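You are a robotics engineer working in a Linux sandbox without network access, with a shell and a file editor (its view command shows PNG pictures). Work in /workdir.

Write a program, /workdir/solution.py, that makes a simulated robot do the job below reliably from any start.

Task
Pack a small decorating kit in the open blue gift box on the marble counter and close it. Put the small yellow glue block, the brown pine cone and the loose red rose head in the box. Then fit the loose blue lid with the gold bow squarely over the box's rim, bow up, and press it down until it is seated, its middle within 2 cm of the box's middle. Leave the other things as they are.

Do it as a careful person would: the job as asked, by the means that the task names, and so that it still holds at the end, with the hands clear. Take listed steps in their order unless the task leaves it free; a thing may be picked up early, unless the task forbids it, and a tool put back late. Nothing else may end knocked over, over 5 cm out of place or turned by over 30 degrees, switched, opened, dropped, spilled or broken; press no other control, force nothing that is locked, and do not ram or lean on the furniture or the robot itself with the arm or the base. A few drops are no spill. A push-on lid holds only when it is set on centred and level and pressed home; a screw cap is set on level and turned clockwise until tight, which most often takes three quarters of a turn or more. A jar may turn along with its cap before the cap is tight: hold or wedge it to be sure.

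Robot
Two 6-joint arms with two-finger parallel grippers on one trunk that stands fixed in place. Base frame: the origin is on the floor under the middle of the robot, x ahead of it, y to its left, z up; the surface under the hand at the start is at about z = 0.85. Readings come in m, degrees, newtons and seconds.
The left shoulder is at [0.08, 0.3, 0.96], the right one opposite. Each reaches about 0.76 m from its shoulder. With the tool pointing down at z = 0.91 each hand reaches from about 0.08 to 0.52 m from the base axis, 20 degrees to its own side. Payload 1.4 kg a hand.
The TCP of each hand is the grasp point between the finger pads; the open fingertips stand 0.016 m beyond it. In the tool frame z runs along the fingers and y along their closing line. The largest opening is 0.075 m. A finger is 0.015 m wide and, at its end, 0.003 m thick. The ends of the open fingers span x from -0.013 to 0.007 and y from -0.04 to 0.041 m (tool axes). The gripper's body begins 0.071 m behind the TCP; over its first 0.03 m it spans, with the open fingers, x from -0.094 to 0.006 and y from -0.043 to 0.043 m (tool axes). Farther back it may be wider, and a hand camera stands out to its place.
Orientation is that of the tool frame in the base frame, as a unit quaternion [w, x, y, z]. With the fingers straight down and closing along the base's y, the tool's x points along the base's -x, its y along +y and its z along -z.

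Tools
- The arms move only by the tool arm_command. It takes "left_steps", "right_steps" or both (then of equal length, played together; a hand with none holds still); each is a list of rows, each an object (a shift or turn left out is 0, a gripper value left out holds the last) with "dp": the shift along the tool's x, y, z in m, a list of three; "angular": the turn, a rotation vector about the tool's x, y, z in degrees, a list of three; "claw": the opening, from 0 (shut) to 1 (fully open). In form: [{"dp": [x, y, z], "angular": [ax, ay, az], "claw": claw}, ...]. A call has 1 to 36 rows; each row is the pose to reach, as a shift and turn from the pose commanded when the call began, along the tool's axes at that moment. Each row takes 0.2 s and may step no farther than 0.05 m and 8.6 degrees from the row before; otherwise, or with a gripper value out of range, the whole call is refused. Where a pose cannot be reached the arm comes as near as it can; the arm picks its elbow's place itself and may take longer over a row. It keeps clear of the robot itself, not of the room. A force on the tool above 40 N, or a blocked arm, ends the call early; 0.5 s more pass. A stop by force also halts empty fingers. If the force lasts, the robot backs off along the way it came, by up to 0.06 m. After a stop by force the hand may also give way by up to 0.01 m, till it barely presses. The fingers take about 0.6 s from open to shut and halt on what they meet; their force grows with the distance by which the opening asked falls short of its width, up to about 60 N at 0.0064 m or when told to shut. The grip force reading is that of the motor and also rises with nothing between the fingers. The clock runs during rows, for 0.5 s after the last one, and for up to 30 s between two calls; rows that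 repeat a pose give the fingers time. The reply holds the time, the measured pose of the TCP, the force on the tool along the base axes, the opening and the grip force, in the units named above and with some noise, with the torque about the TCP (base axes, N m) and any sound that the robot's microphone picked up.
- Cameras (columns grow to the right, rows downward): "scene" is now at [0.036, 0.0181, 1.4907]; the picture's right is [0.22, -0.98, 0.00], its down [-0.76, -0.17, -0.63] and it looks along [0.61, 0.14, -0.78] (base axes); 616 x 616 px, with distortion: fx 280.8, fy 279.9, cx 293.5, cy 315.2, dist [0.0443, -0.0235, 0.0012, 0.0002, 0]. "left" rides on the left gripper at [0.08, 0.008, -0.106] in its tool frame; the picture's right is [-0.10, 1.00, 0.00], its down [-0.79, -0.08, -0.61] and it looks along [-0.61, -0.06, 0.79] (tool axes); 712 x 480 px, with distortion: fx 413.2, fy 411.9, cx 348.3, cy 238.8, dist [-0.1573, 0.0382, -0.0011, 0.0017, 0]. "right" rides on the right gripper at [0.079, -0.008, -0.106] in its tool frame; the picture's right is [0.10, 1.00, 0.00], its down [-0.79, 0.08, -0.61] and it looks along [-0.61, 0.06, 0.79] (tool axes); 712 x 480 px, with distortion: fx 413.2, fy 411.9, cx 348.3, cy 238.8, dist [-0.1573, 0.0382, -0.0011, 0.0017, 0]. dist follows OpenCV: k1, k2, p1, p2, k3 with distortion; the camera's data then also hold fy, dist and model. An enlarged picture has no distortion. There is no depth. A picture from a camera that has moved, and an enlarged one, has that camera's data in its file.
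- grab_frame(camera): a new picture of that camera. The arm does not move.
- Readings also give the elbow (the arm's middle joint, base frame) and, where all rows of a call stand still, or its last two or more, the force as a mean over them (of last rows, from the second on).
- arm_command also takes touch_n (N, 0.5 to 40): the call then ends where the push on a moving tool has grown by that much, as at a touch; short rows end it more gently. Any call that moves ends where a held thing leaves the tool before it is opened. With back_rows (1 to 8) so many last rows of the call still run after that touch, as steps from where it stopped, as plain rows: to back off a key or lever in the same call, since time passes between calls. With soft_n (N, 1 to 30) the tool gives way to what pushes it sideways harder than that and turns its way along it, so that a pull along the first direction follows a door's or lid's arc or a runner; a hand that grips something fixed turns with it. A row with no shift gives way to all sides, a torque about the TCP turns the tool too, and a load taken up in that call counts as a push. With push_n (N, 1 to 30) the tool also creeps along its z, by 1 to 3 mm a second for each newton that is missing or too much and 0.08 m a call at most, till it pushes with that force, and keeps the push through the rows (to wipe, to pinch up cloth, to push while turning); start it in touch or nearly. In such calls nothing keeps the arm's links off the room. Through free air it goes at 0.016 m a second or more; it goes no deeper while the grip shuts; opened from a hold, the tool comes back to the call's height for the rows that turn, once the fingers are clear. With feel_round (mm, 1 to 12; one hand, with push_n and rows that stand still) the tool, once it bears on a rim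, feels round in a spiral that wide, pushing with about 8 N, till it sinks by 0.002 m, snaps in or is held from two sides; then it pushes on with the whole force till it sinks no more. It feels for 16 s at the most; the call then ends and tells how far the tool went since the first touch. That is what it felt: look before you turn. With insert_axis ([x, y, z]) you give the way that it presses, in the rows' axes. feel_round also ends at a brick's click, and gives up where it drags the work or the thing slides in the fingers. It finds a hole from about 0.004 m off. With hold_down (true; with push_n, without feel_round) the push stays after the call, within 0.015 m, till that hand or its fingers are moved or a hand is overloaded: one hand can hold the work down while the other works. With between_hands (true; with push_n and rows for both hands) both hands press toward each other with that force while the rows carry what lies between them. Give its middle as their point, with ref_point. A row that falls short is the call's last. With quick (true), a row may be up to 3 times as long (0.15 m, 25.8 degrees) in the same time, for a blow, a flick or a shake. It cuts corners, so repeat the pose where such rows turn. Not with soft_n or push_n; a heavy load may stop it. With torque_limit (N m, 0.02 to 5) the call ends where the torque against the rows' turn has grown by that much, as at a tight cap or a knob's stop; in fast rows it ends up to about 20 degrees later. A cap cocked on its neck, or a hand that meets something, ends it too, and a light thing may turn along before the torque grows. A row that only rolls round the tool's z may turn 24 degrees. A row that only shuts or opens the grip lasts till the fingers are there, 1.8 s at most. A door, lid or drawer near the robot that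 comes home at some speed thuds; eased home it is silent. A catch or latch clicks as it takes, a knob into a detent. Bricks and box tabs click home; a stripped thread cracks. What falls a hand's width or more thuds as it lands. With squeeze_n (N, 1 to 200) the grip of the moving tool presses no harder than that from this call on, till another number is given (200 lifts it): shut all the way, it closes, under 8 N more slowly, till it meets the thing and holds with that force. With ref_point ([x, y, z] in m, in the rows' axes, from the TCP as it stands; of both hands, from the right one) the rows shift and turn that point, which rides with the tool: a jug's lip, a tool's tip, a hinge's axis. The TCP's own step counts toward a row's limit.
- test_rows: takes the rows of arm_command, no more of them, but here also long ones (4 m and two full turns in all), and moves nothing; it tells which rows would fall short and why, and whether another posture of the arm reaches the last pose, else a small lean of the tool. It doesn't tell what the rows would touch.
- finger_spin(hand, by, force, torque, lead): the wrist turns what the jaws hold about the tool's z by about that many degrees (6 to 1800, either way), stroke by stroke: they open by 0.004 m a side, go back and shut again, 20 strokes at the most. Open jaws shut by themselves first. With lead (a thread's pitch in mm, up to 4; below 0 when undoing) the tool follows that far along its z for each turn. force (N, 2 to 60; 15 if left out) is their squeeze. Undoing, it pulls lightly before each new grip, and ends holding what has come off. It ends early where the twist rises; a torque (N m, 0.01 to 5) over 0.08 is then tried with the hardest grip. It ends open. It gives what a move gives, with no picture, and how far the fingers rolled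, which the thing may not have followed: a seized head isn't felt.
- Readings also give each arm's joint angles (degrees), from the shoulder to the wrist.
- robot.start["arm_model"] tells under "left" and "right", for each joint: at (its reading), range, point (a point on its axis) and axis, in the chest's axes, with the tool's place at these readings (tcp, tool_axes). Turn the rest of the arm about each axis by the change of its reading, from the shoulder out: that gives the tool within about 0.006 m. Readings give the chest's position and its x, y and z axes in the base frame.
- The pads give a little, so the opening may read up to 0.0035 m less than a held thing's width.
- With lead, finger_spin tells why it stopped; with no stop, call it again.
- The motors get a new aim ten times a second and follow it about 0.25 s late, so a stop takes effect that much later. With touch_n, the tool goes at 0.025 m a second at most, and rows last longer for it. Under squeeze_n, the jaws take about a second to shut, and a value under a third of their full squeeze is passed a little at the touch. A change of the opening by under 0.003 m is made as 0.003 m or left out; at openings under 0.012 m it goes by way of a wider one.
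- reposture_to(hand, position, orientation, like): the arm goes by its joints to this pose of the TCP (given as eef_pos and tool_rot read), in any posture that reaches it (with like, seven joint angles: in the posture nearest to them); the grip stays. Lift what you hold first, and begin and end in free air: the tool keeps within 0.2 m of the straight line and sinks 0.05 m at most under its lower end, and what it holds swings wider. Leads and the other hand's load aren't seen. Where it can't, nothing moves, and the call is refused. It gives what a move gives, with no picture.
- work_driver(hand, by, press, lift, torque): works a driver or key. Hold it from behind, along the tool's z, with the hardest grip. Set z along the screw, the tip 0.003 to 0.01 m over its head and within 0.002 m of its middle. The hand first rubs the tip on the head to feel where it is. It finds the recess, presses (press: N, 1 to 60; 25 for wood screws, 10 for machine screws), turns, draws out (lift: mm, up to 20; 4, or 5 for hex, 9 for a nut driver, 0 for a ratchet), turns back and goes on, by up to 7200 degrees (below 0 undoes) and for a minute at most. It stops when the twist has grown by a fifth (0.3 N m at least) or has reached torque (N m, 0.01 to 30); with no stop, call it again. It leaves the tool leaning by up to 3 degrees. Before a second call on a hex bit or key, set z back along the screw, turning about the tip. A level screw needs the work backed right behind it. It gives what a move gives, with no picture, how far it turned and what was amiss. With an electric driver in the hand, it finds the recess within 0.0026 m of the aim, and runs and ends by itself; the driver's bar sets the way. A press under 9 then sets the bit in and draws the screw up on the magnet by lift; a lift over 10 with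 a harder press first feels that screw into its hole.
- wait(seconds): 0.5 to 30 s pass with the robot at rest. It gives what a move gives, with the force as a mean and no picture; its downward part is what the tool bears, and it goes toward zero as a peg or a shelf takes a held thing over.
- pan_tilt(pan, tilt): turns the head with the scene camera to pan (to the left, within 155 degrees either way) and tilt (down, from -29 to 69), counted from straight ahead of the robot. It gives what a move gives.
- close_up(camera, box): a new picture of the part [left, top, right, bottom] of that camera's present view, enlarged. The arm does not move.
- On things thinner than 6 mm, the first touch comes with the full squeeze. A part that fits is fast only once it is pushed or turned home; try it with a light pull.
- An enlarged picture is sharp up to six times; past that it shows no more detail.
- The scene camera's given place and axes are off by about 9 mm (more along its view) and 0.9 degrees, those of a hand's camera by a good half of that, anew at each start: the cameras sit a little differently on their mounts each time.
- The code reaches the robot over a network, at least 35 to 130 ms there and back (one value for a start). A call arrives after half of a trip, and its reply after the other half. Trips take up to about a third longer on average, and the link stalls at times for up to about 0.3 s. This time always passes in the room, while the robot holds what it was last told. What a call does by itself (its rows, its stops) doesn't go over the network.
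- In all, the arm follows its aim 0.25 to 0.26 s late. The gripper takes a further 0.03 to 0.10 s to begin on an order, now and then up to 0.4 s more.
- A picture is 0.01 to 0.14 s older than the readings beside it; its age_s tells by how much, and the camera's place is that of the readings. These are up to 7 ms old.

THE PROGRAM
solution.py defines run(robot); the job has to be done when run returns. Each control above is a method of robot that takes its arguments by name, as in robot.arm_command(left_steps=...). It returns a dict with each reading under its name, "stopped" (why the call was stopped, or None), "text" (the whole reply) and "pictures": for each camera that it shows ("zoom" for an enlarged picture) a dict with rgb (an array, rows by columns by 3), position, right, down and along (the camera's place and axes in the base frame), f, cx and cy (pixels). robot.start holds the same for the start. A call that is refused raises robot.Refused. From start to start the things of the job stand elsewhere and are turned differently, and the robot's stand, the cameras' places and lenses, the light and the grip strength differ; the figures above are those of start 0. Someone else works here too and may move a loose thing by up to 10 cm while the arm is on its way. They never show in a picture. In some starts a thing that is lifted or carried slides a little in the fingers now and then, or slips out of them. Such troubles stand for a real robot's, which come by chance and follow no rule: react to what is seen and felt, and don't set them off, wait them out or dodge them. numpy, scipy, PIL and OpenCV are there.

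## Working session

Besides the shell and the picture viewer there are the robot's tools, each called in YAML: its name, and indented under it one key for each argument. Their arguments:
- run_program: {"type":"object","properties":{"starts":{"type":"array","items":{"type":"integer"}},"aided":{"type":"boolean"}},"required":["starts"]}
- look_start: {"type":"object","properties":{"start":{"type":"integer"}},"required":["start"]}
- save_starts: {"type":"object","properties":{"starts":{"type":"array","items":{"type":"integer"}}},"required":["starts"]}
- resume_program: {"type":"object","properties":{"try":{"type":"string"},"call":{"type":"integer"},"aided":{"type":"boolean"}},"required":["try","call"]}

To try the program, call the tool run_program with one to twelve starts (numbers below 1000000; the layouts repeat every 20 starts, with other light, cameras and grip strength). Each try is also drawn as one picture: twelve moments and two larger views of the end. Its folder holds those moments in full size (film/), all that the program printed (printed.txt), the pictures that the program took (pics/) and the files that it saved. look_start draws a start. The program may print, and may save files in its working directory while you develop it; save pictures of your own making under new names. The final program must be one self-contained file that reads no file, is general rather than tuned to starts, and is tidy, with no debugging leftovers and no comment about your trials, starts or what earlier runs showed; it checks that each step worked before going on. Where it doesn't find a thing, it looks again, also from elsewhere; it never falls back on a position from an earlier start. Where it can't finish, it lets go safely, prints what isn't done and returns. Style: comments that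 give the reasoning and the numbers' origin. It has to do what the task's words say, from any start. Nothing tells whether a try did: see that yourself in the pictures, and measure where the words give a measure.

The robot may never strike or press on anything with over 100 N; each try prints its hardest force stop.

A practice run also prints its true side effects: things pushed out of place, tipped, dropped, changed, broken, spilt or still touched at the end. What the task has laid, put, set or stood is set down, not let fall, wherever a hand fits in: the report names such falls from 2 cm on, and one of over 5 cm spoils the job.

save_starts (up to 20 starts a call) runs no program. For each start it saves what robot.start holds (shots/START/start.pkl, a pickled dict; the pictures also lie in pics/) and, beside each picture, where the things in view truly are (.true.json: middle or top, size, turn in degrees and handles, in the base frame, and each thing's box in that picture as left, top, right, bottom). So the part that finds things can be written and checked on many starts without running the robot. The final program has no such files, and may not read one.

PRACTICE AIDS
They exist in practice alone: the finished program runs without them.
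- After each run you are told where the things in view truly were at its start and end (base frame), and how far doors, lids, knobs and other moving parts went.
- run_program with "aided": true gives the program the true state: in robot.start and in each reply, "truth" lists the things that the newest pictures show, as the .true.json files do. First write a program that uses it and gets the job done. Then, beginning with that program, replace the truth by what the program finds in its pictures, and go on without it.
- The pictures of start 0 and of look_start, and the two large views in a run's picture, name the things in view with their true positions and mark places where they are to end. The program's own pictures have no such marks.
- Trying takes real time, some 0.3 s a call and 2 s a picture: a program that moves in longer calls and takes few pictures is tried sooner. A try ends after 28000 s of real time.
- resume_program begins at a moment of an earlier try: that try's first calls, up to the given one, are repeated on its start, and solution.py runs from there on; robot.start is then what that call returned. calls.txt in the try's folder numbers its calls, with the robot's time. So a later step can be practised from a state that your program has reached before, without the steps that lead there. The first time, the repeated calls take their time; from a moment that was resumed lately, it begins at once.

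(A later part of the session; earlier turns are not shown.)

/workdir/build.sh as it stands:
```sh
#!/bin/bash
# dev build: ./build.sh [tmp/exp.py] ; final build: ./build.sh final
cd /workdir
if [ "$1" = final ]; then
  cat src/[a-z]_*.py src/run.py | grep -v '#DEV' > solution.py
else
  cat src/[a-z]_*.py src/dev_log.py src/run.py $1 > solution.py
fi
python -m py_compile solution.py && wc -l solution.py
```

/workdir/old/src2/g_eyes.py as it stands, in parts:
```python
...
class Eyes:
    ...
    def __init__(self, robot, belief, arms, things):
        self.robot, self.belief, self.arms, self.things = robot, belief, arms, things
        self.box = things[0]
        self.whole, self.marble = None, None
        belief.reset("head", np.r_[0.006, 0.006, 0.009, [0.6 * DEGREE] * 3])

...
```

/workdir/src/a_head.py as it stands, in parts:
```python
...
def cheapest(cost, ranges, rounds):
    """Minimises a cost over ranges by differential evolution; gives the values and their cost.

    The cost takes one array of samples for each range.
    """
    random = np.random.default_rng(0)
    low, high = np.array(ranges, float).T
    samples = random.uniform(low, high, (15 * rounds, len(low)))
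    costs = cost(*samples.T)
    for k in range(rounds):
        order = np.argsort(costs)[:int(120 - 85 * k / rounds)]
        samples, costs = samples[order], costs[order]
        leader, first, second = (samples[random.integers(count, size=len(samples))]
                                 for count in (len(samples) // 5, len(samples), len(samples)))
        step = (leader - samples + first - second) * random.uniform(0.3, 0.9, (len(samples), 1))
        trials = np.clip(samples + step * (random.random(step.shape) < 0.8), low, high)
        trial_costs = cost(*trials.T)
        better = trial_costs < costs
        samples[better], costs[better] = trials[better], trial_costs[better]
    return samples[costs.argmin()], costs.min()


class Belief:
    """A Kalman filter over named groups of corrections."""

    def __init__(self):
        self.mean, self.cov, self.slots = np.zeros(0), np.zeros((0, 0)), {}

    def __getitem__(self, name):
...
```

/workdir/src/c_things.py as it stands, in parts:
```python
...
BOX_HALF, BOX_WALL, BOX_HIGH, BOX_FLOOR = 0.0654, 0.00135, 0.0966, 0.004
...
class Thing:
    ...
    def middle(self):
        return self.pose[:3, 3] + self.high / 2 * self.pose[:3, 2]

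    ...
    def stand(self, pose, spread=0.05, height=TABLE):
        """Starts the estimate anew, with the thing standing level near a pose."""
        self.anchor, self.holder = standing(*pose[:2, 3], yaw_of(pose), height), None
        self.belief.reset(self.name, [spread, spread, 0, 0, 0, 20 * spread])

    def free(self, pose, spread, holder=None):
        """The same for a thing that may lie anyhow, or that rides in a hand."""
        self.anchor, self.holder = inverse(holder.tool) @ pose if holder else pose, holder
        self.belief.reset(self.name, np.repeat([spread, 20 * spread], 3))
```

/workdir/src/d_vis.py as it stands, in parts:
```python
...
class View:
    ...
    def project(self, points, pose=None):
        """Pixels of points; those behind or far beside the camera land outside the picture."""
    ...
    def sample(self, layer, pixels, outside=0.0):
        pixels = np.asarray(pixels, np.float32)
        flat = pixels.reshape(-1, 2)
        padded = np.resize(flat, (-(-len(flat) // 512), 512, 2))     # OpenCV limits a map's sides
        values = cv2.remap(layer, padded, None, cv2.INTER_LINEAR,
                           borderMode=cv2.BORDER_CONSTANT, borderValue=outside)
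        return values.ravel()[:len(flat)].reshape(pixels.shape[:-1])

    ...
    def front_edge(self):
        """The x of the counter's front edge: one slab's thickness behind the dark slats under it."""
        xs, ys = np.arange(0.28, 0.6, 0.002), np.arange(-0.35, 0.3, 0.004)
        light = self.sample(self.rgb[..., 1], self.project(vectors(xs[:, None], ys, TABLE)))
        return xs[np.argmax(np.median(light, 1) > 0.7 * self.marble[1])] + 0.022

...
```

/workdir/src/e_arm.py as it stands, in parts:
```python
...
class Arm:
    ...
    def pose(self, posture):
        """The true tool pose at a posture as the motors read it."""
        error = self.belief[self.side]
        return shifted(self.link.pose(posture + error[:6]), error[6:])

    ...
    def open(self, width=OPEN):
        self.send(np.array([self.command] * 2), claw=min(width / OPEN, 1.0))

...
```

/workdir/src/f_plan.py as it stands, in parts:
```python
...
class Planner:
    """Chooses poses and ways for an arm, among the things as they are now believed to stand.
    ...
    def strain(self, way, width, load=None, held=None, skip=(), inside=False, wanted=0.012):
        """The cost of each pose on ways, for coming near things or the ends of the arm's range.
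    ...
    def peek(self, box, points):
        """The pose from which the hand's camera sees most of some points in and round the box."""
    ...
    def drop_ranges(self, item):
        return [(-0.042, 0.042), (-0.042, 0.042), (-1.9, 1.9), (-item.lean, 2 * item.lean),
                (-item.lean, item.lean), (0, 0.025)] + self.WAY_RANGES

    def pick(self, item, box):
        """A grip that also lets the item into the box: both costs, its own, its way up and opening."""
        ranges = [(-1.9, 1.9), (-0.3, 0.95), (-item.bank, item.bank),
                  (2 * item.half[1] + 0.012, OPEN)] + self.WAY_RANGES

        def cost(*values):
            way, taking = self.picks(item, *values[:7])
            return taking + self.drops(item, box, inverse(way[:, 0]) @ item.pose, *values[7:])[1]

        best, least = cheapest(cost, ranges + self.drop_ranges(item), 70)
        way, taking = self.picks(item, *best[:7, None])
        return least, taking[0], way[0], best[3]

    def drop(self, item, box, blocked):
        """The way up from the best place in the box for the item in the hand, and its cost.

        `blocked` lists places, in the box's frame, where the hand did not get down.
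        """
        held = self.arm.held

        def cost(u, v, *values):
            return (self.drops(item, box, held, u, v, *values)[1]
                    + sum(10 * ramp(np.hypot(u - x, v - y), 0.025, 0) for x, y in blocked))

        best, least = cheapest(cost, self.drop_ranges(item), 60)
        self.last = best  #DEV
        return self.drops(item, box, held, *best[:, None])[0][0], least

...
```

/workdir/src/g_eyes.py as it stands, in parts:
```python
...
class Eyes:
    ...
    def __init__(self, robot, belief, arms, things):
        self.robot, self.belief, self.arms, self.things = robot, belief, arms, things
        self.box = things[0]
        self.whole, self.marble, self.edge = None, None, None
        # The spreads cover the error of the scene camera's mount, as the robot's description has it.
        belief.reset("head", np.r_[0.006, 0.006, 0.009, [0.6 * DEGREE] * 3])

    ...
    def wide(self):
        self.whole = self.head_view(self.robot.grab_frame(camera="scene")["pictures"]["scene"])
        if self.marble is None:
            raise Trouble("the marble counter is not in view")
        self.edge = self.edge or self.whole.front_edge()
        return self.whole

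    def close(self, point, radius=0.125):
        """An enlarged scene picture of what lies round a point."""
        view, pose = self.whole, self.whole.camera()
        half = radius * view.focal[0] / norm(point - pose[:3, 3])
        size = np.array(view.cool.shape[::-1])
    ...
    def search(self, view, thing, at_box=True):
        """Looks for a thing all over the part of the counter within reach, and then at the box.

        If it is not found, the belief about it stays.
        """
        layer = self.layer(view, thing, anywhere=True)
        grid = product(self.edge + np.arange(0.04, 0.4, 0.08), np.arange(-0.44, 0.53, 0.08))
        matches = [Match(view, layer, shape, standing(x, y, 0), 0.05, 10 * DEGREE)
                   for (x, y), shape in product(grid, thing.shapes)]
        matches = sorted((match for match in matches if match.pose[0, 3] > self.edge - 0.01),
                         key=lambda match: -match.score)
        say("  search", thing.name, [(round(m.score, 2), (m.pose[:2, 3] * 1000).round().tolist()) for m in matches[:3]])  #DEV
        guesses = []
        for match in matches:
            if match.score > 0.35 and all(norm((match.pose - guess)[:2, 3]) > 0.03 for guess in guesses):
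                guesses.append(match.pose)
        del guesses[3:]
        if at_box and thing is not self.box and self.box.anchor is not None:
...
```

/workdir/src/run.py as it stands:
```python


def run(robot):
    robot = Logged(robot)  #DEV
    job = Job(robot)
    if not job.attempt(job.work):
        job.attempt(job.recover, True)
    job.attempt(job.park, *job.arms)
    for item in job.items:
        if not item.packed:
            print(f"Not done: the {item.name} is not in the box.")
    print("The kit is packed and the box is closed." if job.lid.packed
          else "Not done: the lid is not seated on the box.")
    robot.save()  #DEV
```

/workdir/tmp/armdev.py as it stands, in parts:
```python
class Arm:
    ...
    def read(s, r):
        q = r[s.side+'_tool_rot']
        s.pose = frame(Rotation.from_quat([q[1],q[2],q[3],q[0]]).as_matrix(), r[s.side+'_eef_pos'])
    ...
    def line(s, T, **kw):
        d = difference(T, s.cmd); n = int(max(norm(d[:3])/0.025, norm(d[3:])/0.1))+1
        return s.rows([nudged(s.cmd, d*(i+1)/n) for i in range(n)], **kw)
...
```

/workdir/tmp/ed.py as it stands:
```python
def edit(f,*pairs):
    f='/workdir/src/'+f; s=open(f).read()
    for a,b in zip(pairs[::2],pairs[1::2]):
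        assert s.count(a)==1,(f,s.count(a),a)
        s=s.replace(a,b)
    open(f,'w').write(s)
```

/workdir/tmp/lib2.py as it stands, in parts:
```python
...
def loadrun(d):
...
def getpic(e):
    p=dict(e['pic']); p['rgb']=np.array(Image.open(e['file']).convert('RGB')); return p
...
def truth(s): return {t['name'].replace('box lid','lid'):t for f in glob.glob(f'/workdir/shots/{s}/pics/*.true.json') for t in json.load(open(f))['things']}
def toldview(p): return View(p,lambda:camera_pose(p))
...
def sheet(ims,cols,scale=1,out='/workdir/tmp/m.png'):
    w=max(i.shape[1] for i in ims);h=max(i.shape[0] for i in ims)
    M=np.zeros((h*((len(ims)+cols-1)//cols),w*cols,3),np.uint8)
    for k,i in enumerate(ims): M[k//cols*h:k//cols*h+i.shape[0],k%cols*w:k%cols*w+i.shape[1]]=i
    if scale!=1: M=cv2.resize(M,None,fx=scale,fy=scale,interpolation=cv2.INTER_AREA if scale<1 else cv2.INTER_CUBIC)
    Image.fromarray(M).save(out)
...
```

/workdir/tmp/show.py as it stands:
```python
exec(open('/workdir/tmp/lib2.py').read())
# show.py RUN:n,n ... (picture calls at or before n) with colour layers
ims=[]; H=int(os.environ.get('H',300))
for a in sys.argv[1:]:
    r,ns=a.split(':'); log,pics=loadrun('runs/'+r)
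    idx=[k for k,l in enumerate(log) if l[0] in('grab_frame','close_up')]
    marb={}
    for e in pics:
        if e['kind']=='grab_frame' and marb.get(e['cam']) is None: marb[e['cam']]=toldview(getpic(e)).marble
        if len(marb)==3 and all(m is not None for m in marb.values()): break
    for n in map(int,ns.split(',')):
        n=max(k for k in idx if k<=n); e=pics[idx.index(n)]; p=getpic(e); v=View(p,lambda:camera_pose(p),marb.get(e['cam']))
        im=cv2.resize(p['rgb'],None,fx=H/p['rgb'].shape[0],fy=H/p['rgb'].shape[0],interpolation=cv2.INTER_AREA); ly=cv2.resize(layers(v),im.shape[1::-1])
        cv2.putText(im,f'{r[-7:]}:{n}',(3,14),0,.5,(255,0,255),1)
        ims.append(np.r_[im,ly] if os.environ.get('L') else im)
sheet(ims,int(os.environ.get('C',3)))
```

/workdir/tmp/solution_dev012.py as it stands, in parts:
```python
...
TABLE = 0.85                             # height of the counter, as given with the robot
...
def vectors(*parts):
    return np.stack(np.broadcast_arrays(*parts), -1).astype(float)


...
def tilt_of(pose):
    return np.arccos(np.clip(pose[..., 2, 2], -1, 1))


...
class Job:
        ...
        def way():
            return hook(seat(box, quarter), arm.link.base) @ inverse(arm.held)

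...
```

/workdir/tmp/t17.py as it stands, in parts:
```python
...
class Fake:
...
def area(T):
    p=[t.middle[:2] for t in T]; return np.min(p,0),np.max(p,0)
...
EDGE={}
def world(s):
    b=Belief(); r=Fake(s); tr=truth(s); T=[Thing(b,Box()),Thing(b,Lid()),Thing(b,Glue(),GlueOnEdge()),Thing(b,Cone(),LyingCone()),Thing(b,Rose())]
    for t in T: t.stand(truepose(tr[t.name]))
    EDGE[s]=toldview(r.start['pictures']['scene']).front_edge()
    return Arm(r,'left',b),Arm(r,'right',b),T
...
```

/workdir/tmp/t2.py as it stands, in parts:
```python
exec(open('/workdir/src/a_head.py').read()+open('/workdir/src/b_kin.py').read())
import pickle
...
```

```bash
cd /workdir; cat > tmp/t30.py <<'E'
exec(open('/workdir/tmp/t17.py').read().split("if __name__")[0])
for d in sorted(glob.glob('runs/01[12]_start*')):
    log,pics=loadrun(d); es=[e for e in pics if e['cam']=='scene' and e['kind']=='grab_frame']
    if not es: continue
    v=toldview(getpic(es[0])); xs,ys=np.arange(0.28,0.6,0.002),np.arange(-0.35,0.3,0.004)
    light=v.sample(v.rgb[...,1],v.project(vectors(xs[:,None],ys,TABLE)))/v.marble[1]
    m=np.median(light,1); k=np.argmax(m>.7); q=np.percentile(light,75,axis=1)
    print(d[-10:],round(v.front_edge(),3),'max before %.2f'%m[:max(k-3,1)].max(),'after %.2f'%m[k+3:k+8].min(),'q75 before %.2f'%q[:max(k-3,1)].max())
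orig=cheapest
for s in (9,5,17):
  for mult in (1,2.5):
    cheapest=lambda c,r,n: orig(c,r,int(n*mult))
    L,R,T=world(s); box=T[0]; A=area(T)
    for it in T[2:]:
        t0=time.time(); P=Planner(R,T,A,EDGE[s]); c,ct,way,w=P.pick(it,box); t1=time.time()
        R.read=way[0]; it.free(it.pose,.001,R); R.load=it; R.width=it.width
        P=Planner(R,T,A,EDGE[s]); w2,c2=P.drop(it,box,[]); v=P.last; held=R.held
        st=P.strain(w2,it.width+.008,it,held,[it.name],True,.008).max()
        print(s,mult,'%s %.1f/%.1f drop %.1f st %.1f f%.0f'%(it.name[:4],ct,c,c2,st,v[5]*1000),'xy',((w2[0]@held)[:2,3]-box.middle[:2])*1000//1,'turn/tip/bank',np.degrees(v[2:5]).round(),'tilt %.0f'%(180-np.degrees(tilt_of(w2[0]))),'%.0fs'%(t1-t0))
        it.stand(w2[0]@held,height=TABLE+BOX_FLOOR); R.load=None; it.packed=True
E
time python tmp/t30.py
```

```text
011_start1 0.4 max before 0.32 after 1.15 q75 before 0.39
011_start7 0.396 max before 0.33 after 1.23 q75 before 0.41
012_start0 0.344 max before 0.24 after 0.86 q75 before 0.29
12_start11 0.364 max before 0.31 after 1.17 q75 before 0.39
12_start14 0.412 max before 0.27 after 1.00 q75 before 0.34
12_start15 0.42 max before 0.36 after 1.13 q75 before 0.45
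12_start17 0.43 max before 0.31 after 1.11 q75 before 0.39
012_start2 0.41 max before 0.31 after 1.15 q75 before 0.40
012_start7 0.396 max before 0.34 after 1.25 q75 before 0.42
012_start8 0.34 max before 0.31 after 1.18 q75 before 0.41
9 1 glue 0.6/3.3 drop 2.6 st 0.0 f2 xy [33. 15.] turn/tip/bank [-21.   5.   3.] tilt 32 5s
9 1 pine 0.1/2.3 drop 2.2 st 0.0 f0 xy [-23.   9.] turn/tip/bank [-17.  -1.   1.] tilt 19 5s
9 1 rose 2.3/9.9 drop 7.4 st 2.2 f12 xy [ 14. -37.] turn/tip/bank [-57.   4. -16.] tilt 40 5s
9 2.5 glue 0.6/3.2 drop 2.6 st 0.1 f2 xy [33. 16.] turn/tip/bank [-21.   5.   4.] tilt 32 12s
9 2.5 pine 0.1/2.3 drop 2.2 st 0.0 f0 xy [-24.  10.] turn/tip/bank [-17.  -1.   1.] tilt 18 12s
9 2.5 rose 1.9/4.4 drop 1.1 st 0.2 f2 xy [  0. -37.] turn/tip/bank [ 68. -12.   3.] tilt 16 10s
5 1 glue 0.7/4.3 drop 3.6 st 0.1 f2 xy [27. 15.] turn/tip/bank [-36.   5.   6.] tilt 42 3s
5 1 pine 0.7/6.1 drop 5.0 st 1.4 f5 xy [-18.  13.] turn/tip/bank [-38.  -2.   5.] tilt 28 3s
5 1 rose 2.0/10.2 drop 7.4 st 5.8 f6 xy [ 36. -34.] turn/tip/bank [ 36.  -4. -11.] tilt 32 4s
5 2.5 glue 0.7/4.1 drop 3.4 st 0.1 f2 xy [28. 17.] turn/tip/bank [37.  5. -8.] tilt 41 8s
5 2.5 pine 0.7/5.2 drop 4.6 st 1.3 f1 xy [-18.  20.] turn/tip/bank [-34.  -3.   6.] tilt 29 9s
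5 2.5 rose 1.7/4.8 drop 3.0 st 2.1 f4 xy [  5. -21.] turn/tip/bank [45.  5. -3.] tilt 27 8s
17 1 glue 1.1/6.7 drop 5.5 st 0.4 f5 xy [22. -4.] turn/tip/bank [-19.   9.   4.] tilt 46 3s
17 1 pine 0.7/15.1 drop 14.5 st 9.0 f12 xy [16. 35.] turn/tip/bank [9. 3. 0.] tilt 50 4s
17 1 rose 2.5/14.9 drop 11.5 st 7.3 f12 xy [-15.   3.] turn/tip/bank [-11.  -3.   1.] tilt 39 5s
17 2.5 glue 1.0/6.3 drop 5.3 st 0.8 f4 xy [ 21. -10.] turn/tip/bank [-19.   8.   1.] tilt 46 9s
17 2.5 pine 0.5/11.6 drop 11.0 st 5.7 f12 xy [29. 33.] turn/tip/bank [-1.  2.  4.] tilt 52 10s
17 2.5 rose 2.6/11.4 drop 8.6 st 6.0 f9 xy [-16.  25.] turn/tip/bank [ -2. -10.   6.] tilt 43 10s
real	3m0.929s
user	3m12.475s
sys	0m4.612s
```

```bash
cd /workdir; python - <<'E'
exec(open('tmp/ed.py').read())
edit('d_vis.py','np.median(light, 1) > 0.7 * self.marble[1]','np.percentile(light, 75, axis=1) > 0.75 * self.marble[1]')
edit('a_head.py','''    return samples[costs.argmin()], costs.min()
''','''    return samples[costs.argmin()], costs.min()


def cheapest_of_three(cost, ranges, rounds, index):
    """The same for a cost with several valleys along one range, which is searched in thirds."""
    ends = np.linspace(*ranges[index], 4)
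    return min((cheapest(cost, ranges[:index] + [third] + ranges[index + 1:], rounds)
                for third in zip(ends, ends[1:])), key=lambda found: found[1])
''')
edit('f_plan.py','best, least = cheapest(cost, ranges + self.drop_ranges(item), 70)','best, least = cheapest_of_three(cost, ranges + self.drop_ranges(item), 80, 9)',
'best, least = cheapest(cost, self.drop_ranges(item), 60)','best, least = cheapest_of_three(cost, self.drop_ranges(item), 50, 2)')
E
(python tmp/t17.py 0 4 5 6 8 9 > tmp/o1.txt &  python tmp/t17.py 11 12 15 16 17 19 > tmp/o2.txt; wait); cat tmp/o1.txt tmp/o2.txt
```

```text
 0 e0.344 glue 0.2/3.2 x 34>103 drop 3.0 st 0.0 f0 | pine 0.2/2.2 x189>155 drop 2.0 st 0.1 f0 | rose 0.3/1.0 x231>206 drop 0.8 st 0.4 f1 [19, 0]
 4 e0.436 glue 0.7/3.5 x-18> 77 drop 2.9 st 0.3 f3 | pine 0.2/3.2 x103>111 drop 3.1 st 0.6 f1 | rose 0.9/5.1 x171>171 drop 3.9 st 2.1 f6 [14, 0]
 5 e0.354 glue 0.8/4.2 x 18>108 drop 3.4 st 0.1 f2 | pine 0.6/5.8 x200>200 drop 5.1 st 1.0 f6 | rose 1.6/7.1 x111>118 drop 5.4 st 3.7 f6 [21, 0]
 6 e0.348 glue 1.3/4.0 x192>192 drop 2.7 st 0.1 f3 | pine 0.1/2.7 x232>212 drop 2.6 st 0.0 f1 | rose 0.8/4.9 x 49>105 drop 4.0 st 1.8 f8 [13, 0]
 8 e0.340 glue 0.8/4.0 x 29>108 drop 3.3 st 0.0 f2 | pine 0.4/8.0 x265>261 drop 7.5 st 2.3 f9 | rose 1.9/6.9 x174>174 drop 4.9 st 2.3 f9 [28, 0]
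 9 e0.354 glue 0.6/3.3 x150>150 drop 2.6 st 0.1 f2 | pine 0.1/2.3 x235>210 drop 2.2 st 0.0 f0 | rose 0.4/1.8 x 73>109 drop 1.3 st 0.7 f1 [21, 0]
11 e0.370 glue 0.7/4.1 x 32>106 drop 3.3 st 0.1 f2 | pine 0.6/4.1 x132>132 drop 3.5 st 0.9 f1 | rose 1.9/6.2 x169>165 drop 4.4 st 2.6 f7 [14, 0]
12 e0.458 glue 0.9/4.1 x125>125 drop 3.3 st 0.1 f2 | pine 0.9/4.9 x207>181 drop 3.9 st 0.6 f3 | rose 2.1/8.9 x141>140 drop 7.5 st 4.4 f10 [25, 0]
15 e0.416 glue 1.0/5.2 x 59>108 drop 4.3 st 0.2 f4 | pine 0.4/8.6 x165>165 drop 8.0 st 1.8 f13 | rose 1.0/9.0 x 33>106 drop 7.5 st 4.6 f10 [28, 0]
16 e0.408 glue 1.6/4.3 x146>146 drop 2.7 st 0.0 f2 | pine 0.2/2.5 x 85>111 drop 2.3 st 0.1 f0 | rose 0.4/2.0 x202>181 drop 1.5 st 0.7 f2 [21, 0]
17 e0.430 glue 1.2/6.8 x 74>109 drop 5.6 st 0.7 f6 | pine 0.7/11.1 x222>214 drop 10.2 st 4.7 f12 | rose 1.5/12.5 x187>187 drop 10.6 st 6.3 f12 [28, 0]
19 e0.426 glue 0.7/3.7 x 27>108 drop 2.9 st 0.1 f4 | pine 0.7/2.9 x223>193 drop 2.2 st 0.0 f1 | rose 1.2/8.5 x159>152 drop 7.0 st 6.0 f5 [25, 0]
```

```bash
cd /workdir; cat > tmp/t31.py <<'E'
exec(open('/workdir/tmp/t17.py').read().split("if __name__")[0])
ims=[]
for s in (4,12):
    v=toldview(Fake(s).start['pictures']['scene'])
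    xs=np.arange(.26,.70,.002); ys=np.arange(.55,-.55,-.002)
    px=v.project(vectors(xs[::-1,None],ys[None,:],TABLE))
    im=np.ascontiguousarray(np.stack([v.sample(v.rgb[...,k],px) for k in range(3)],-1).astype(np.uint8))
    for x in (.3,.35,.4,.45): cv2.line(im,(0,int((.698-x)/.002)),(12,int((.698-x)/.002)),(255,0,255))
    for k,t in truth(s).items(): cv2.circle(im,(int((.55-t['centre'][1])/.002),int((.698-t['centre'][0])/.002)),2,(0,255,255),-1)
    ims.append(im)
sheet(ims,2,1)
E
python tmp/t31.py
```

```text
(no output)
```

View /workdir/tmp/m.png

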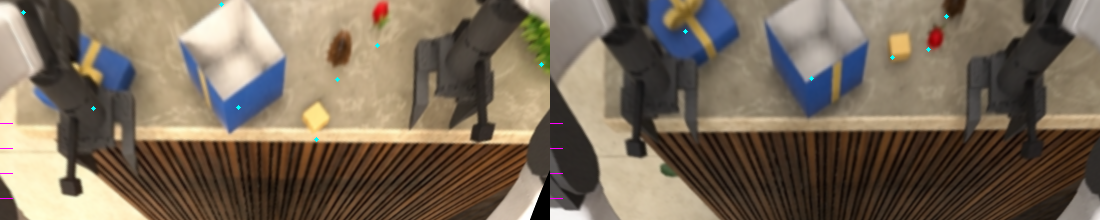

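```bash
cd /workdir; python - <<'E'
exec(open('tmp/ed.py').read())
edit('d_vis.py','''        light = self.sample(self.rgb[..., 1], self.project(vectors(xs[:, None], ys, TABLE)))
''','''        pixels = self.project(vectors(xs[:, None], ys, TABLE), self.camera())
        light = self.sample(self.rgb[..., 1], pixels)
''')
edit('g_eyes.py','self.whole, self.marble, self.edge = None, None, None','self.whole, self.marble = None, None',
'''        self.edge = self.edge or self.whole.front_edge()
        return self.whole
''','''        return self.whole

    @property
    def edge(self):
        return self.whole.front_edge()
''','''        grid = product(self.edge + np.arange(0.04, 0.4, 0.08), np.arange(-0.44, 0.53, 0.08))
''','''        edge = self.edge
        grid = product(edge + np.arange(0.04, 0.4, 0.08), np.arange(-0.44, 0.53, 0.08))
''','match.pose[0, 3] > self.edge - 0.01),','match.pose[0, 3] > edge - 0.01),')
E
./build.sh
```

```text
1841 solution.py
```

run_program:
  starts: [7,0,8,15,17,4]
  aided: true

```text
start 7: the program ran to its end; ended at 477 s after 227 calls; force stops 0; side effects: gift box lid was dropped, not set down; gift box lid was not pressed home; picture: runs/015_start7/film.png
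truly, at the start (base frame, m): glue block middle [0.426, -0.257, 0.861], turned 108.0 degrees; gift box middle [0.513, 0.001, 0.898], turned -15.0 degrees; pine cone middle [0.463, -0.16, 0.878], turned 138.0 degrees; rose head middle [0.559, -0.213, 0.867], turned -25.0 degrees; box lid middle [0.607, 0.201, 0.876], turned -98.0 degrees; fallen leaf middle [0.689, 0.057, 0.852], turned -90.0 degrees; fern bunch middle [0.57, -0.582, 0.894], turned -90.0 degrees; fallen leaf middle [0.74, 0.035, 0.852], turned -40.0 degrees
truly, at the end (base frame, m): glue block middle [0.54, 0.033, 0.865], turned 165.0 degrees; gift box middle [0.513, 0.003, 0.898], turned -15.0 degrees; pine cone middle [0.534, -0.023, 0.882], turned -127.0 degrees; rose head middle [0.494, 0.032, 0.871], turned -54.0 degrees; box lid middle [0.444, 0.122, 0.927], turned -5.0 degrees; rose petal middle [0.416, -0.613, 0.851], turned 110.0 degrees; fern bunch middle [0.57, -0.582, 0.894], turned -90.0 degrees; dye pail middle [0.529, -0.737, 0.925], turned -90.0 degrees; rose petal middle [0.672, 0.453, 0.852], turned -100.0 degrees
truly, parts that move: blue tape dispenser roll turns from 0 (shut) to 360 (open) degrees: -0 at the start, -0 to -0 on the way, -0 at the end; blue small tape dispenser roll turns from 0 (shut) to 360 (open) degrees: -0 at the start, -0 to -0 on the way, -0 at the end
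Mishap: the right arm stopped in row 8 (right hand): the held thing left the tool.
Mishap: the box is not seen where it was.
Mishap: the box is not seen where it was.
Mishap: the box is not seen where it was.
Mishap: the box is not seen where it was.
Mishap: the left arm stopped in row 13 (left hand): the held thing left the tool.
Mishap: the lid is nowhere to be seen.
Not done: the lid is not seated on the box.

start 0: the program ran to its end; ended at 440 s after 209 calls; force stops 0; side effects: none; picture: runs/015_start0/film.png
truly, at the start (base frame, m): glue block middle [0.378, -0.189, 0.861], turned -106.0 degrees; gift box middle [0.434, 0.029, 0.898], turned -51.0 degrees; pine cone middle [0.533, -0.15, 0.878], turned 80.0 degrees; rose head middle [0.575, -0.233, 0.867], turned 114.0 degrees; box lid middle [0.483, 0.289, 0.876], turned 22.0 degrees; fern bunch middle [0.52, -0.582, 0.894], turned -90.0 degrees; rose petal middle [0.622, 0.453, 0.852], turned -100.0 degrees; fallen leaf middle [0.691, -0.059, 0.852], turned 60.0 degrees; fallen leaf middle [0.639, 0.057, 0.852], turned -90.0 degrees; fallen leaf middle [0.69, 0.035, 0.852], turned -40.0 degrees
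truly, at the end (base frame, m): gift box middle [0.442, 0.027, 0.898], turned -50.0 degrees; box lid middle [0.443, 0.028, 0.947], turned -50.0 degrees; rose petal middle [0.366, -0.613, 0.851], turned 110.0 degrees; fern bunch middle [0.52, -0.582, 0.894], turned -90.0 degrees; dye pail middle [0.479, -0.737, 0.925], turned -90.0 degrees; rose petal middle [0.622, 0.453, 0.852], turned -100.0 degrees
truly, parts that move: blue tape dispenser roll turns from 0 (shut) to 360 (open) degrees: -0 at the start, -0 to -0 on the way, -0 at the end; blue small tape dispenser roll turns from 0 (shut) to 360 (open) degrees: -0 at the start, -0 to -0 on the way, -0 at the end
Mishap: the glue block has moved.
Mishap: the pine cone has moved.
Mishap: the pine cone has moved.
Mishap: the pine cone has moved.
Mishap: the pine cone has moved.
Mishap: the pine cone has moved.
Mishap: the left arm stopped in row 8 (left hand): the held thing left the tool.
The kit is packed and the box is closed.

start 8: the program ran to its end; ended at 405 s after 197 calls; force stops 0; side effects: none; picture: runs/015_start8/film.png
truly, at the start (base frame, m): glue block middle [0.369, 0.007, 0.861], turned -39.0 degrees; gift box middle [0.581, 0.001, 0.898], turned 94.0 degrees; pine cone middle [0.605, -0.156, 0.878], turned -53.0 degrees; rose head middle [0.514, -0.202, 0.867], turned 159.0 degrees; box lid middle [0.488, 0.329, 0.876], turned 161.0 degrees; fern bunch middle [0.52, -0.532, 0.894], turned -90.0 degrees; fallen leaf middle [0.639, 0.107, 0.852], turned -90.0 degrees; fallen leaf middle [0.69, 0.085, 0.852], turned -40.0 degrees; tape dispenser middle [0.804, 0.278, 0.893], turned -86.0 degrees; blue tape dispenser roll middle [0.806, 0.255, 0.921], turned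 to -0.0 degrees (shut 0.0, open 360.0)
truly, at the end (base frame, m): gift box middle [0.589, 0.002, 0.898], turned 96.0 degrees; box lid middle [0.589, 0.001, 0.947], turned -174.0 degrees; rose petal middle [0.366, -0.563, 0.851], turned 110.0 degrees; fern bunch middle [0.52, -0.532, 0.894], turned -90.0 degrees; dye pail middle [0.479, -0.687, 0.925], turned -90.0 degrees; rose petal middle [0.622, 0.503, 0.852], turned -100.0 degrees
truly, parts that move: blue tape dispenser roll turns from 0 (shut) to 360 (open) degrees: -0 at the start, -0 to -0 on the way, -0 at the end; blue small tape dispenser roll turns from 0 (shut) to 360 (open) degrees: -0 at the start, -0 to -0 on the way, -0 at the end
Mishap: the right arm stopped in row 7 (right hand): the held thing left the tool.
The kit is packed and the box is closed.

start 15: the program ran to its end; ended at 512 s after 235 calls; force stops 0; side effects: none; picture: runs/015_start15/film.png
truly, at the start (base frame, m): glue block middle [0.475, -0.163, 0.861], turned 138.0 degrees; gift box middle [0.632, -0.056, 0.898], turned 0.0 degrees; pine cone middle [0.581, -0.2, 0.878], turned 54.0 degrees; rose head middle [0.449, -0.253, 0.867], turned -8.0 degrees; box lid middle [0.572, 0.167, 0.876], turned 129.0 degrees; fern bunch middle [0.57, -0.582, 0.894], turned -90.0 degrees; fallen leaf middle [0.689, 0.057, 0.852], turned -90.0 degrees; fallen leaf middle [0.74, 0.035, 0.852], turned -40.0 degrees
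truly, at the end (base frame, m): gift box middle [0.642, -0.053, 0.898], turned 2.0 degrees; box lid middle [0.642, -0.053, 0.947], turned -178.0 degrees; rose petal middle [0.416, -0.613, 0.851], turned 110.0 degrees; fern bunch middle [0.57, -0.582, 0.894], turned -90.0 degrees; dye pail middle [0.529, -0.737, 0.925], turned -90.0 degrees; rose petal middle [0.672, 0.453, 0.852], turned -100.0 degrees
truly, parts that move: blue small tape dispenser roll turns from 0 (shut) to 360 (open) degrees: -0 at the start, -0 to -0 on the way, -0 at the end; blue tape dispenser roll turns from 0 (shut) to 360 (open) degrees: -0 at the start, -0 to -0 on the way, -0 at the end
Mishap: the right arm stopped in row 9 (right hand): the held thing left the tool.
Mishap: the pine cone has moved.
Mishap: the hand does not get down into the box.
Mishap: the rose head is not seen where it was.
Mishap: the rose head is not seen where it was.
Mishap: the right arm stopped in row 6 (right hand): the held thing left the tool.
Mishap: the left arm stopped in row 14 (left hand): the held thing left the tool.
The kit is packed and the box is closed.

start 17: the program ran to its end; ended at 672 s after 227 calls; force stops 0; side effects: none; picture: runs/015_start17/film.png
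truly, at the start (base frame, m): glue block middle [0.504, -0.196, 0.861], turned 50.0 degrees; gift box middle [0.642, -0.047, 0.898], turned 94.0 degrees; pine cone middle [0.652, -0.165, 0.878], turned -126.0 degrees; rose head middle [0.617, -0.241, 0.867], turned 69.0 degrees; box lid middle [0.639, 0.144, 0.876], turned 166.0 degrees; fern bunch middle [0.62, -0.582, 0.894], turned -90.0 degrees; fallen leaf middle [0.739, 0.057, 0.852], turned -90.0 degrees
truly, at the end (base frame, m): glue block middle [0.661, -0.054, 0.865], turned 93.0 degrees; gift box middle [0.639, -0.046, 0.898], turned 94.0 degrees; pine cone middle [0.652, -0.165, 0.878], turned -126.0 degrees; rose head middle [0.638, -0.002, 0.871], turned 110.0 degrees; box lid middle [0.639, 0.144, 0.876], turned 166.0 degrees; rose petal middle [0.466, -0.613, 0.851], turned 110.0 degrees; fern bunch middle [0.62, -0.582, 0.894], turned -90.0 degrees; dye pail middle [0.579, -0.737, 0.925], turned -90.0 degrees; bouquet in orange paper middle [0.176, -0.862, 1.093], turned -90.0 degrees
truly, parts that move: blue small tape dispenser roll turns from 0 (shut) to 360 (open) degrees: -0 at the start, -0 to -0 on the way, -0 at the end; blue tape dispenser roll turns from 0 (shut) to 360 (open) degrees: -0 at the start, -0 to -0 on the way, -0 at the end
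Mishap: the pine cone has moved.
Mishap: the pine cone has moved.
Mishap: the pine cone has moved.
Mishap: the pine cone has moved.
Mishap: the pine cone has moved.
Mishap: the pine cone has moved.
Mishap: the pine cone has moved.
Mishap: the pine cone has moved.
Mishap: the pine cone has moved.
Mishap: the pine cone has moved.
Mishap: the pine cone has moved.
Mishap: the pine cone has moved.
Mishap: the pine cone has moved.
Mishap: the pine cone has moved.
Mishap: the pine cone has moved.
Mishap: the pine cone has moved.
Mishap: the pine cone has moved.
Mishap: the pine cone has moved.
Mishap: the pine cone has moved.
Mishap: the pine cone has moved.
Mishap: the pine cone has moved.
Mishap: the pine cone has moved.
Mishap: the pine cone has moved.
Mishap: the pine cone has moved.
Not done: the pine cone is not in the box.
Not done: the lid is not seated on the box.

start 4: the program crashed; ended at 331 s after 160 calls; force stops 0; side effects: gift box lid is still touched; picture: runs/015_start4/film.png
truly, at the start (base frame, m): glue block middle [0.418, -0.082, 0.861], turned -52.0 degrees; gift box middle [0.482, 0.073, 0.898], turned 36.0 degrees; pine cone middle [0.539, -0.125, 0.878], turned 107.0 degrees; rose head middle [0.607, -0.204, 0.867], turned 18.0 degrees; box lid middle [0.48, 0.363, 0.876], turned -116.0 degrees; fern bunch middle [0.57, -0.532, 0.894], turned -90.0 degrees; dye pail middle [0.529, -0.687, 0.925], turned -90.0 degrees; rose petal middle [0.672, 0.503, 0.852], turned -100.0 degrees; fallen leaf middle [0.689, 0.107, 0.852], turned -90.0 degrees
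truly, at the end (base frame, m): glue block middle [0.589, 0.013, 0.865], turned -51.0 degrees; gift box middle [0.556, 0.005, 0.898], turned 43.0 degrees; pine cone middle [0.549, -0.005, 0.882], turned 108.0 degrees; rose head middle [0.549, 0.033, 0.871], turned 91.0 degrees; box lid middle [0.478, 0.364, 0.922], turned -113.0 degrees; rose petal middle [0.416, -0.563, 0.851], turned 110.0 degrees; fallen leaf middle [0.689, 0.107, 0.852], turned -90.0 degrees; fern bunch middle [0.57, -0.532, 0.894], turned -90.0 degrees; dye pail middle [0.529, -0.687, 0.925], turned -90.0 degrees; fallen leaf middle [0.74, 0.085, 0.852], turned -40.0 degrees; tape dispenser middle [0.854, 0.278, 0.893], turned -86.0 degrees; blue tape dispenser roll middle [0.856, 0.255, 0.921], turned to -0.0 degrees (shut 0.0, open 360.0); bouquet in orange paper middle [0.126, -0.812, 1.093], turned -90.0 degrees
truly, parts that move: blue tape dispenser roll turns from 0 (shut) to 360 (open) degrees: -0 at the start, -0 to -0 on the way, -0 at the end; blue small tape dispenser roll turns from 0 (shut) to 360 (open) degrees: -0 at the start, -0 to -0 on the way, -0 at the end
Mishap: the hand does not get down into the box.
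Traceback (most recent call last):
  File "solution.py", line 1833, in run
    if not job.attempt(job.work):
           ~~~~~~~~~~~^^^^^^^^^^
  File "solution.py", line 1749, in attempt
    step(*arguments)
    ~~~~^^^^^^^^^^^^
  File "solution.py", line 1783, in work
    self.persist(self.close, self.lid)
    ~~~~~~~~~~~~^^^^^^^^^^^^^^^^^^^^^^
  File "solution.py", line 1762, in persist
    if self.attempt(step, thing):
       ~~~~~~~~~~~~^^^^^^^^^^^^^
  File "solution.py", line 1749, in attempt
    step(*arguments)
    ~~~~^^^^^^^^^^^^
  File "solution.py", line 1619, in close
    self.take_lid(arm, *grip)
    ~~~~~~~~~~~~~^^^^^^^^^^^^
  File "solution.py", line 1669, in take_lid
    self.check(arm, lid)
    ~~~~~~~~~~^^^^^^^^^^
  File "solution.py", line 1465, in check
    seen = self.eyes.sight(self.eyes.close(thing.middle), thing) | self.eyes.sight(view, thing)
           ~~~~~~~~~~~~~~~^^^^^^^^^^^^^^^^^^^^^^^^^^^^^^^^^^^^^^
  File "solution.py", line 1299, in sight
    miss, pose = measure(view, thing, reach)
                 ~~~~~~~^^^^^^^^^^^^^^^^^^^^
  File "solution.py", line 1355, in by_edges
    root, taken = np.linalg.inv(np.linalg.cholesky(cov)), view.pose
                                ~~~~~~~~~~~~~~~~~~^^^^^
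numpy.linalg.LinAlgError: Matrix is not positive definite
```

```bash
cd /workdir
grep -v "  match \|  saw \|TRUE" runs/015_start7/log.txt | awk '{ if (match($0,/^\[ *[0-9]+/)) {n=substr($0,2,RLENGTH-1)+0}; if (n>=135) print }' | cut -c1-190
```

```text
[135 r]   fit gift box 0.22 29
[135 r] PEEK right 24 21
[135 r]   search rose head [(0.0, [444.0, -440.0]), (0.0, [444.0, -360.0]), (0.0, [444.0, -280.0])]
[138 s]   search glue block [(0.22, [434.0, -39.0]), (0.22, [442.0, -39.0]), (0.2, [472.0, 81.0])]
[138 s]   search pine cone [(0.22, [436.0, -42.0]), (0.19, [472.0, 77.0]), (0.19, [467.0, 72.0])]
[138 s]   search rose head [(0.0, [444.0, -440.0]), (0.0, [444.0, -360.0]), (0.0, [444.0, -280.0])]
[139 sz]   fit lid 0.94 143
[140 sz]   fit gift box 0.91 171
[140 sz] LID plans [(np.float64(6.6), 'left', array([40.3, -0.2, 41.6]), False), (np.float64(238.4), 'right', array([ 63. ,   1.1, -43. ]), False), (np.float64(10.9), 'left', array([35.6, -0
[143 sz]   fit gift box 0.87 89
[143 sz]   fit gift box 0.72 105
[146 sz]   fit gift box 0.87 129
[146 sz]   fit gift box 0.75 119
[146 sz] LID plans [(np.float64(5.4), 'left', array([38.8, -0.3, 37.7]), False), (np.float64(239.0), 'right', array([ 63. ,   0.8, -43. ]), False)]
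[149 sz]   fit lid 0.94 120
[149 sz]   fit lid 0.65 79
[152 sz]   width 17.1 41.5
[155 sz]   fit lid 0.94 112
[155 sz]   fit lid 0.6 64
[155 sz]   held vs plan [-3.2 -0.5  4.2  5.   9.1 -9. ]
[155 sz] FIT costs [  77.7    0.   817.  1204.2]
[157 sz]   fit gift box 0.58 32
[157 sz]   MOVED gift box [ 3.2  3.2 -3.7] [ -1.9  -7.7  -0.8 -11.2   1.9  -4.3]
[157 sz] MISHAP the box is not seen where it was
[158 sz] FIT costs [  68.     0.   850.1 1200. ]
[160 sz]   fit gift box 0.39 32
[160 sz] MISHAP the box is not seen where it was
[161 sz] FIT costs [  68.     0.   850.1 1200. ]
[163 sz]   fit gift box 0.82 54
[163 sz]   fit lid 0.61 31
[165 sz]   fit gift box 0.3 26
[165 sz] MISHAP the box is not seen where it was
[174 sz]   fit lid 0.95 116
[175 sz]   fit gift box 0.9 170
[175 sz] LID plans [(np.float64(1.9), 'left', array([38.5, -0.5,  0. ]), False), (np.float64(9.5), 'right', array([63. , -0.3,  7.1]), False)]
[178 sz]   fit lid 0.96 44
[178 sz]   fit lid 0.64 72
[183 sz]   width 16.8 42.9
[186 sz]   fit lid 0.98 47
[186 sz]   fit lid 0.61 63
[186 sz]   held vs plan [  1.8   0.4  -0.6 -24.3   3.7 -28.7]
[186 sz] FIT costs [ 103.5    0.   727.  1131.9]
[188 sz]   fit gift box 0.57 30
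[188 sz]   MOVED gift box [1.  3.7 0.1] [ -0.5 -10.5  -0.7  -7.5  -0.1  -4.8]
[188 sz]   fit lid 0.7 40
[190 sz]   fit gift box 0.29 26
[190 sz] MISHAP the box is not seen where it was
[199 sz]   fit lid 0.94 114
[200 sz]   fit gift box 0.85 160
[200 sz]   MOVED gift box [ 0.2 -2.6 -0.3] [-0.1  8.6 -0.  -0.1 -0.1  6.4]
[200 sz] LID plans [(np.float64(1.9), 'left', array([38.8,  0.2,  0. ]), False), (np.float64(8.2), 'right', array([63. , -0.3,  6.6]), False)]
[203 sz]   fit lid 0.95 42
[203 sz]   fit lid 0.68 78
[207 sz]   width 16.8 42.1
[210 sz]   fit lid 0.92 47
[210 sz]   fit lid 0.6 64
[210 sz]   held vs plan [  1.    0.7   0.4 -22.2   8.7 -31.6]
[210 sz] FIT costs [  98.4    0.   763.8 1172.5]
[211 sz] REPLY stopped in row 13 (left hand): the held thing left the tool; the commanded pose is now the measured one ['stopped in row 13 (left hand): the held thing left the tool; the comm
[211 sz] MISHAP the left arm stopped in row 13 (left hand): the held thing left the tool
[212 sz] LOST lid [ 474.2   75.8 1102.7]
[215 sz]   fit lid 0.0 0
[217 sz]   fit lid 0.0 0
[218 s]   search lid [(0.48, [481.0, 135.0]), (0.45, [471.0, 132.0]), (0.38, [471.0, 144.0])]
[219 sz]   fit lid 0.17 21
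[220 sz]   fit lid 0.0 0
[222 l]   search lid [(0.31, [546.0, 85.0]), (0.31, [564.0, 60.0]), (0.27, [555.0, 90.0])]
[222 l]   fit lid 0.38 47
[225 r]   search lid [(0.38, [556.0, 388.0]), (0.36, [544.0, 393.0]), (0.32, [539.0, 399.0])]
[225 r]   fit lid 0.36 30
[225 r]   fit lid 0.13 14
[225 r] MISHAP the lid is nowhere to be seen
[227 r] real time 1230 s
```

```bash
cd /workdir; grep -n "pine cone\|SHAPE" runs/015_start17/log.txt | sed -n '1,42p' | cut -c1-150
```

```text
13:[ 11 sz]   search pine cone [(0.78, [649.0, -162.0]), (0.77, [649.0, -162.0]), (0.72, [658.0, -165.0])]
14:[ 12 sz]   match pine cone [(0.59, np.float32(1.0)), (0.64, np.float32(1.0))]
15:[ 12 sz]   saw pine cone [ 652.3 -163.6  850. ] 0.0 moved [ 3.1 -1.5  0. ] miss [-0.  0.  0.]
82:[ 53 sz]   match pine cone [(0.59, np.float32(1.0)), (0.66, np.float32(1.0))]
83:[ 53 sz]   saw pine cone [ 654.1 -164.2  850. ] 0.0 moved [0. 0. 0.] miss [ 0. -0.  0.]
84:[ 53 sz] PICK pine cone Cone right cost 0.5 13.1 width 73 tilt 48
85:[ 56 sz]   match pine cone [(0.57, np.float32(0.98)), (0.6, np.float32(1.0))]
86:[ 56 sz]   saw pine cone [ 651.1 -163.5  850. ] 0.0 moved [-3.   0.7  0. ] miss [ 0.5 -3.   0. ]
87:[ 56 sz]   match pine cone [(0.38, np.float32(0.52)), (0.51, np.float32(0.77))]
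88:[ 56 sz]   SHAPE LyingCone
89:[ 56 sz]   saw pine cone [ 684.7 -141.5  850. ] 36.0 moved [33.5 22.   0. ] miss [0. 0. 0.]
90:[ 56 sz]     TRUE pine cone ([0.652, -0.165, 0.878], -126.0, 0, [0.85, 0.906]) est-true [ 32.7  23.5 -11. ]
91:[ 56 sz] MISHAP the pine cone has moved
95:[ 59 sz]   match pine cone [(0.58, np.float32(1.0)), (0.65, np.float32(1.0))]
96:[ 59 sz]   MOVED pine cone [-22.8 -24.1   0. ] [-18.2 -10.9  13.2]
97:[ 59 sz]   saw pine cone [ 661.9 -165.6  850. ] 150.0 moved [-22.8 -24.1   0. ] miss [0. 0. 0.]
98:[ 59 sz] PICK pine cone LyingCone right cost 4.4 13.9 width 59 tilt 34
99:[ 62 sz]   match pine cone [(0.37, np.float32(0.49)), (0.4, np.float32(0.44))]
100:[ 62 sz]   saw pine cone [ 661.6 -166.2  850. ] 161.0 moved [-0.4 -0.5  0. ] miss [-4.6 -2.2 -2.2]
101:[ 62 sz]   match pine cone [(0.68, np.float32(0.99)), (0.67, np.float32(1.0))]
102:[ 62 sz]   saw pine cone [ 661.6 -166.1  850. ] 171.6 moved [0. 0. 0.] miss [-0.   0.  -4.3]
103:[ 62 sz]     TRUE pine cone ([0.652, -0.165, 0.878], -126.0, 0, [0.85, 0.906]) est-true [  9.6  -1.1 -11. ]
104:[ 62 sz] MISHAP the pine cone has moved
108:[ 64 sz]   match pine cone [(0.36, np.float32(0.49)), (0.4, np.float32(0.44))]
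109:[ 64 sz]   saw pine cone [ 661.2 -166.6  850. ] 171.1 moved [-0.3 -0.5  0. ] miss [-4.5 -2.1  0.3]
110:[ 64 sz] PICK pine cone LyingCone right cost 3.8 12.2 width 61 tilt 36
111:[ 67 sz]   match pine cone [(0.58, np.float32(1.0)), (0.66, np.float32(1.0))]
112:[ 67 sz]   saw pine cone [ 661.3 -166.   850. ] 166.7 moved [0.  0.6 0. ] miss [0.5 0.  3.5]
113:[ 67 sz]   match pine cone [(0.68, np.float32(1.0)), (0.61, np.float32(1.0))]
114:[ 67 sz]   MOVED pine cone [6.7 3.6 0. ] [-3.1 -2.4 -8. ]
115:[ 67 sz]   saw pine cone [ 668.  -162.4  850. ] -153.3 moved [6.7 3.6 0. ] miss [0. 0. 0.]
116:[ 67 sz]     TRUE pine cone ([0.652, -0.165, 0.878], -126.0, 0, [0.85, 0.906]) est-true [ 16.    2.6 -11. ]
117:[ 67 sz] MISHAP the pine cone has moved
121:[ 69 sz]   match pine cone [(0.57, np.float32(1.0)), (0.64, np.float32(1.0))]
122:[ 69 sz]   MOVED pine cone [-5.3 -3.1  0. ] [-2.5 -2.6 12. ]
123:[ 69 sz]   saw pine cone [ 662.7 -165.5  850. ] 146.7 moved [-5.3 -3.1  0. ] miss [ 0. -0.  0.]
124:[ 69 sz] PICK pine cone LyingCone right cost 4.8 14.5 width 58 tilt 34
125:[ 72 sz]   match pine cone [(0.38, np.float32(0.49)), (0.4, np.float32(0.44))]
126:[ 72 sz]   MOVED pine cone [-51.5 -71.2   0. ] [-4.7 -2.2 -4.4]
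127:[ 72 sz]   saw pine cone [ 611.1 -236.7  850. ] -11.3 moved [-51.5 -71.2   0. ] miss [0. 0. 0.]
128:[ 72 sz]   match pine cone [(0.52, np.float32(0.71)), (0.55, np.float32(0.85))]
129:[ 72 sz]   MOVED pine cone [54.  66.8  0. ] [-37.8   5.   -4. ]
```

```bash
cd /workdir; H=330 C=4 python tmp/show.py 015_start7:157,165,188,219 015_start17:55,56,62,72
```

```text
(no output)
```

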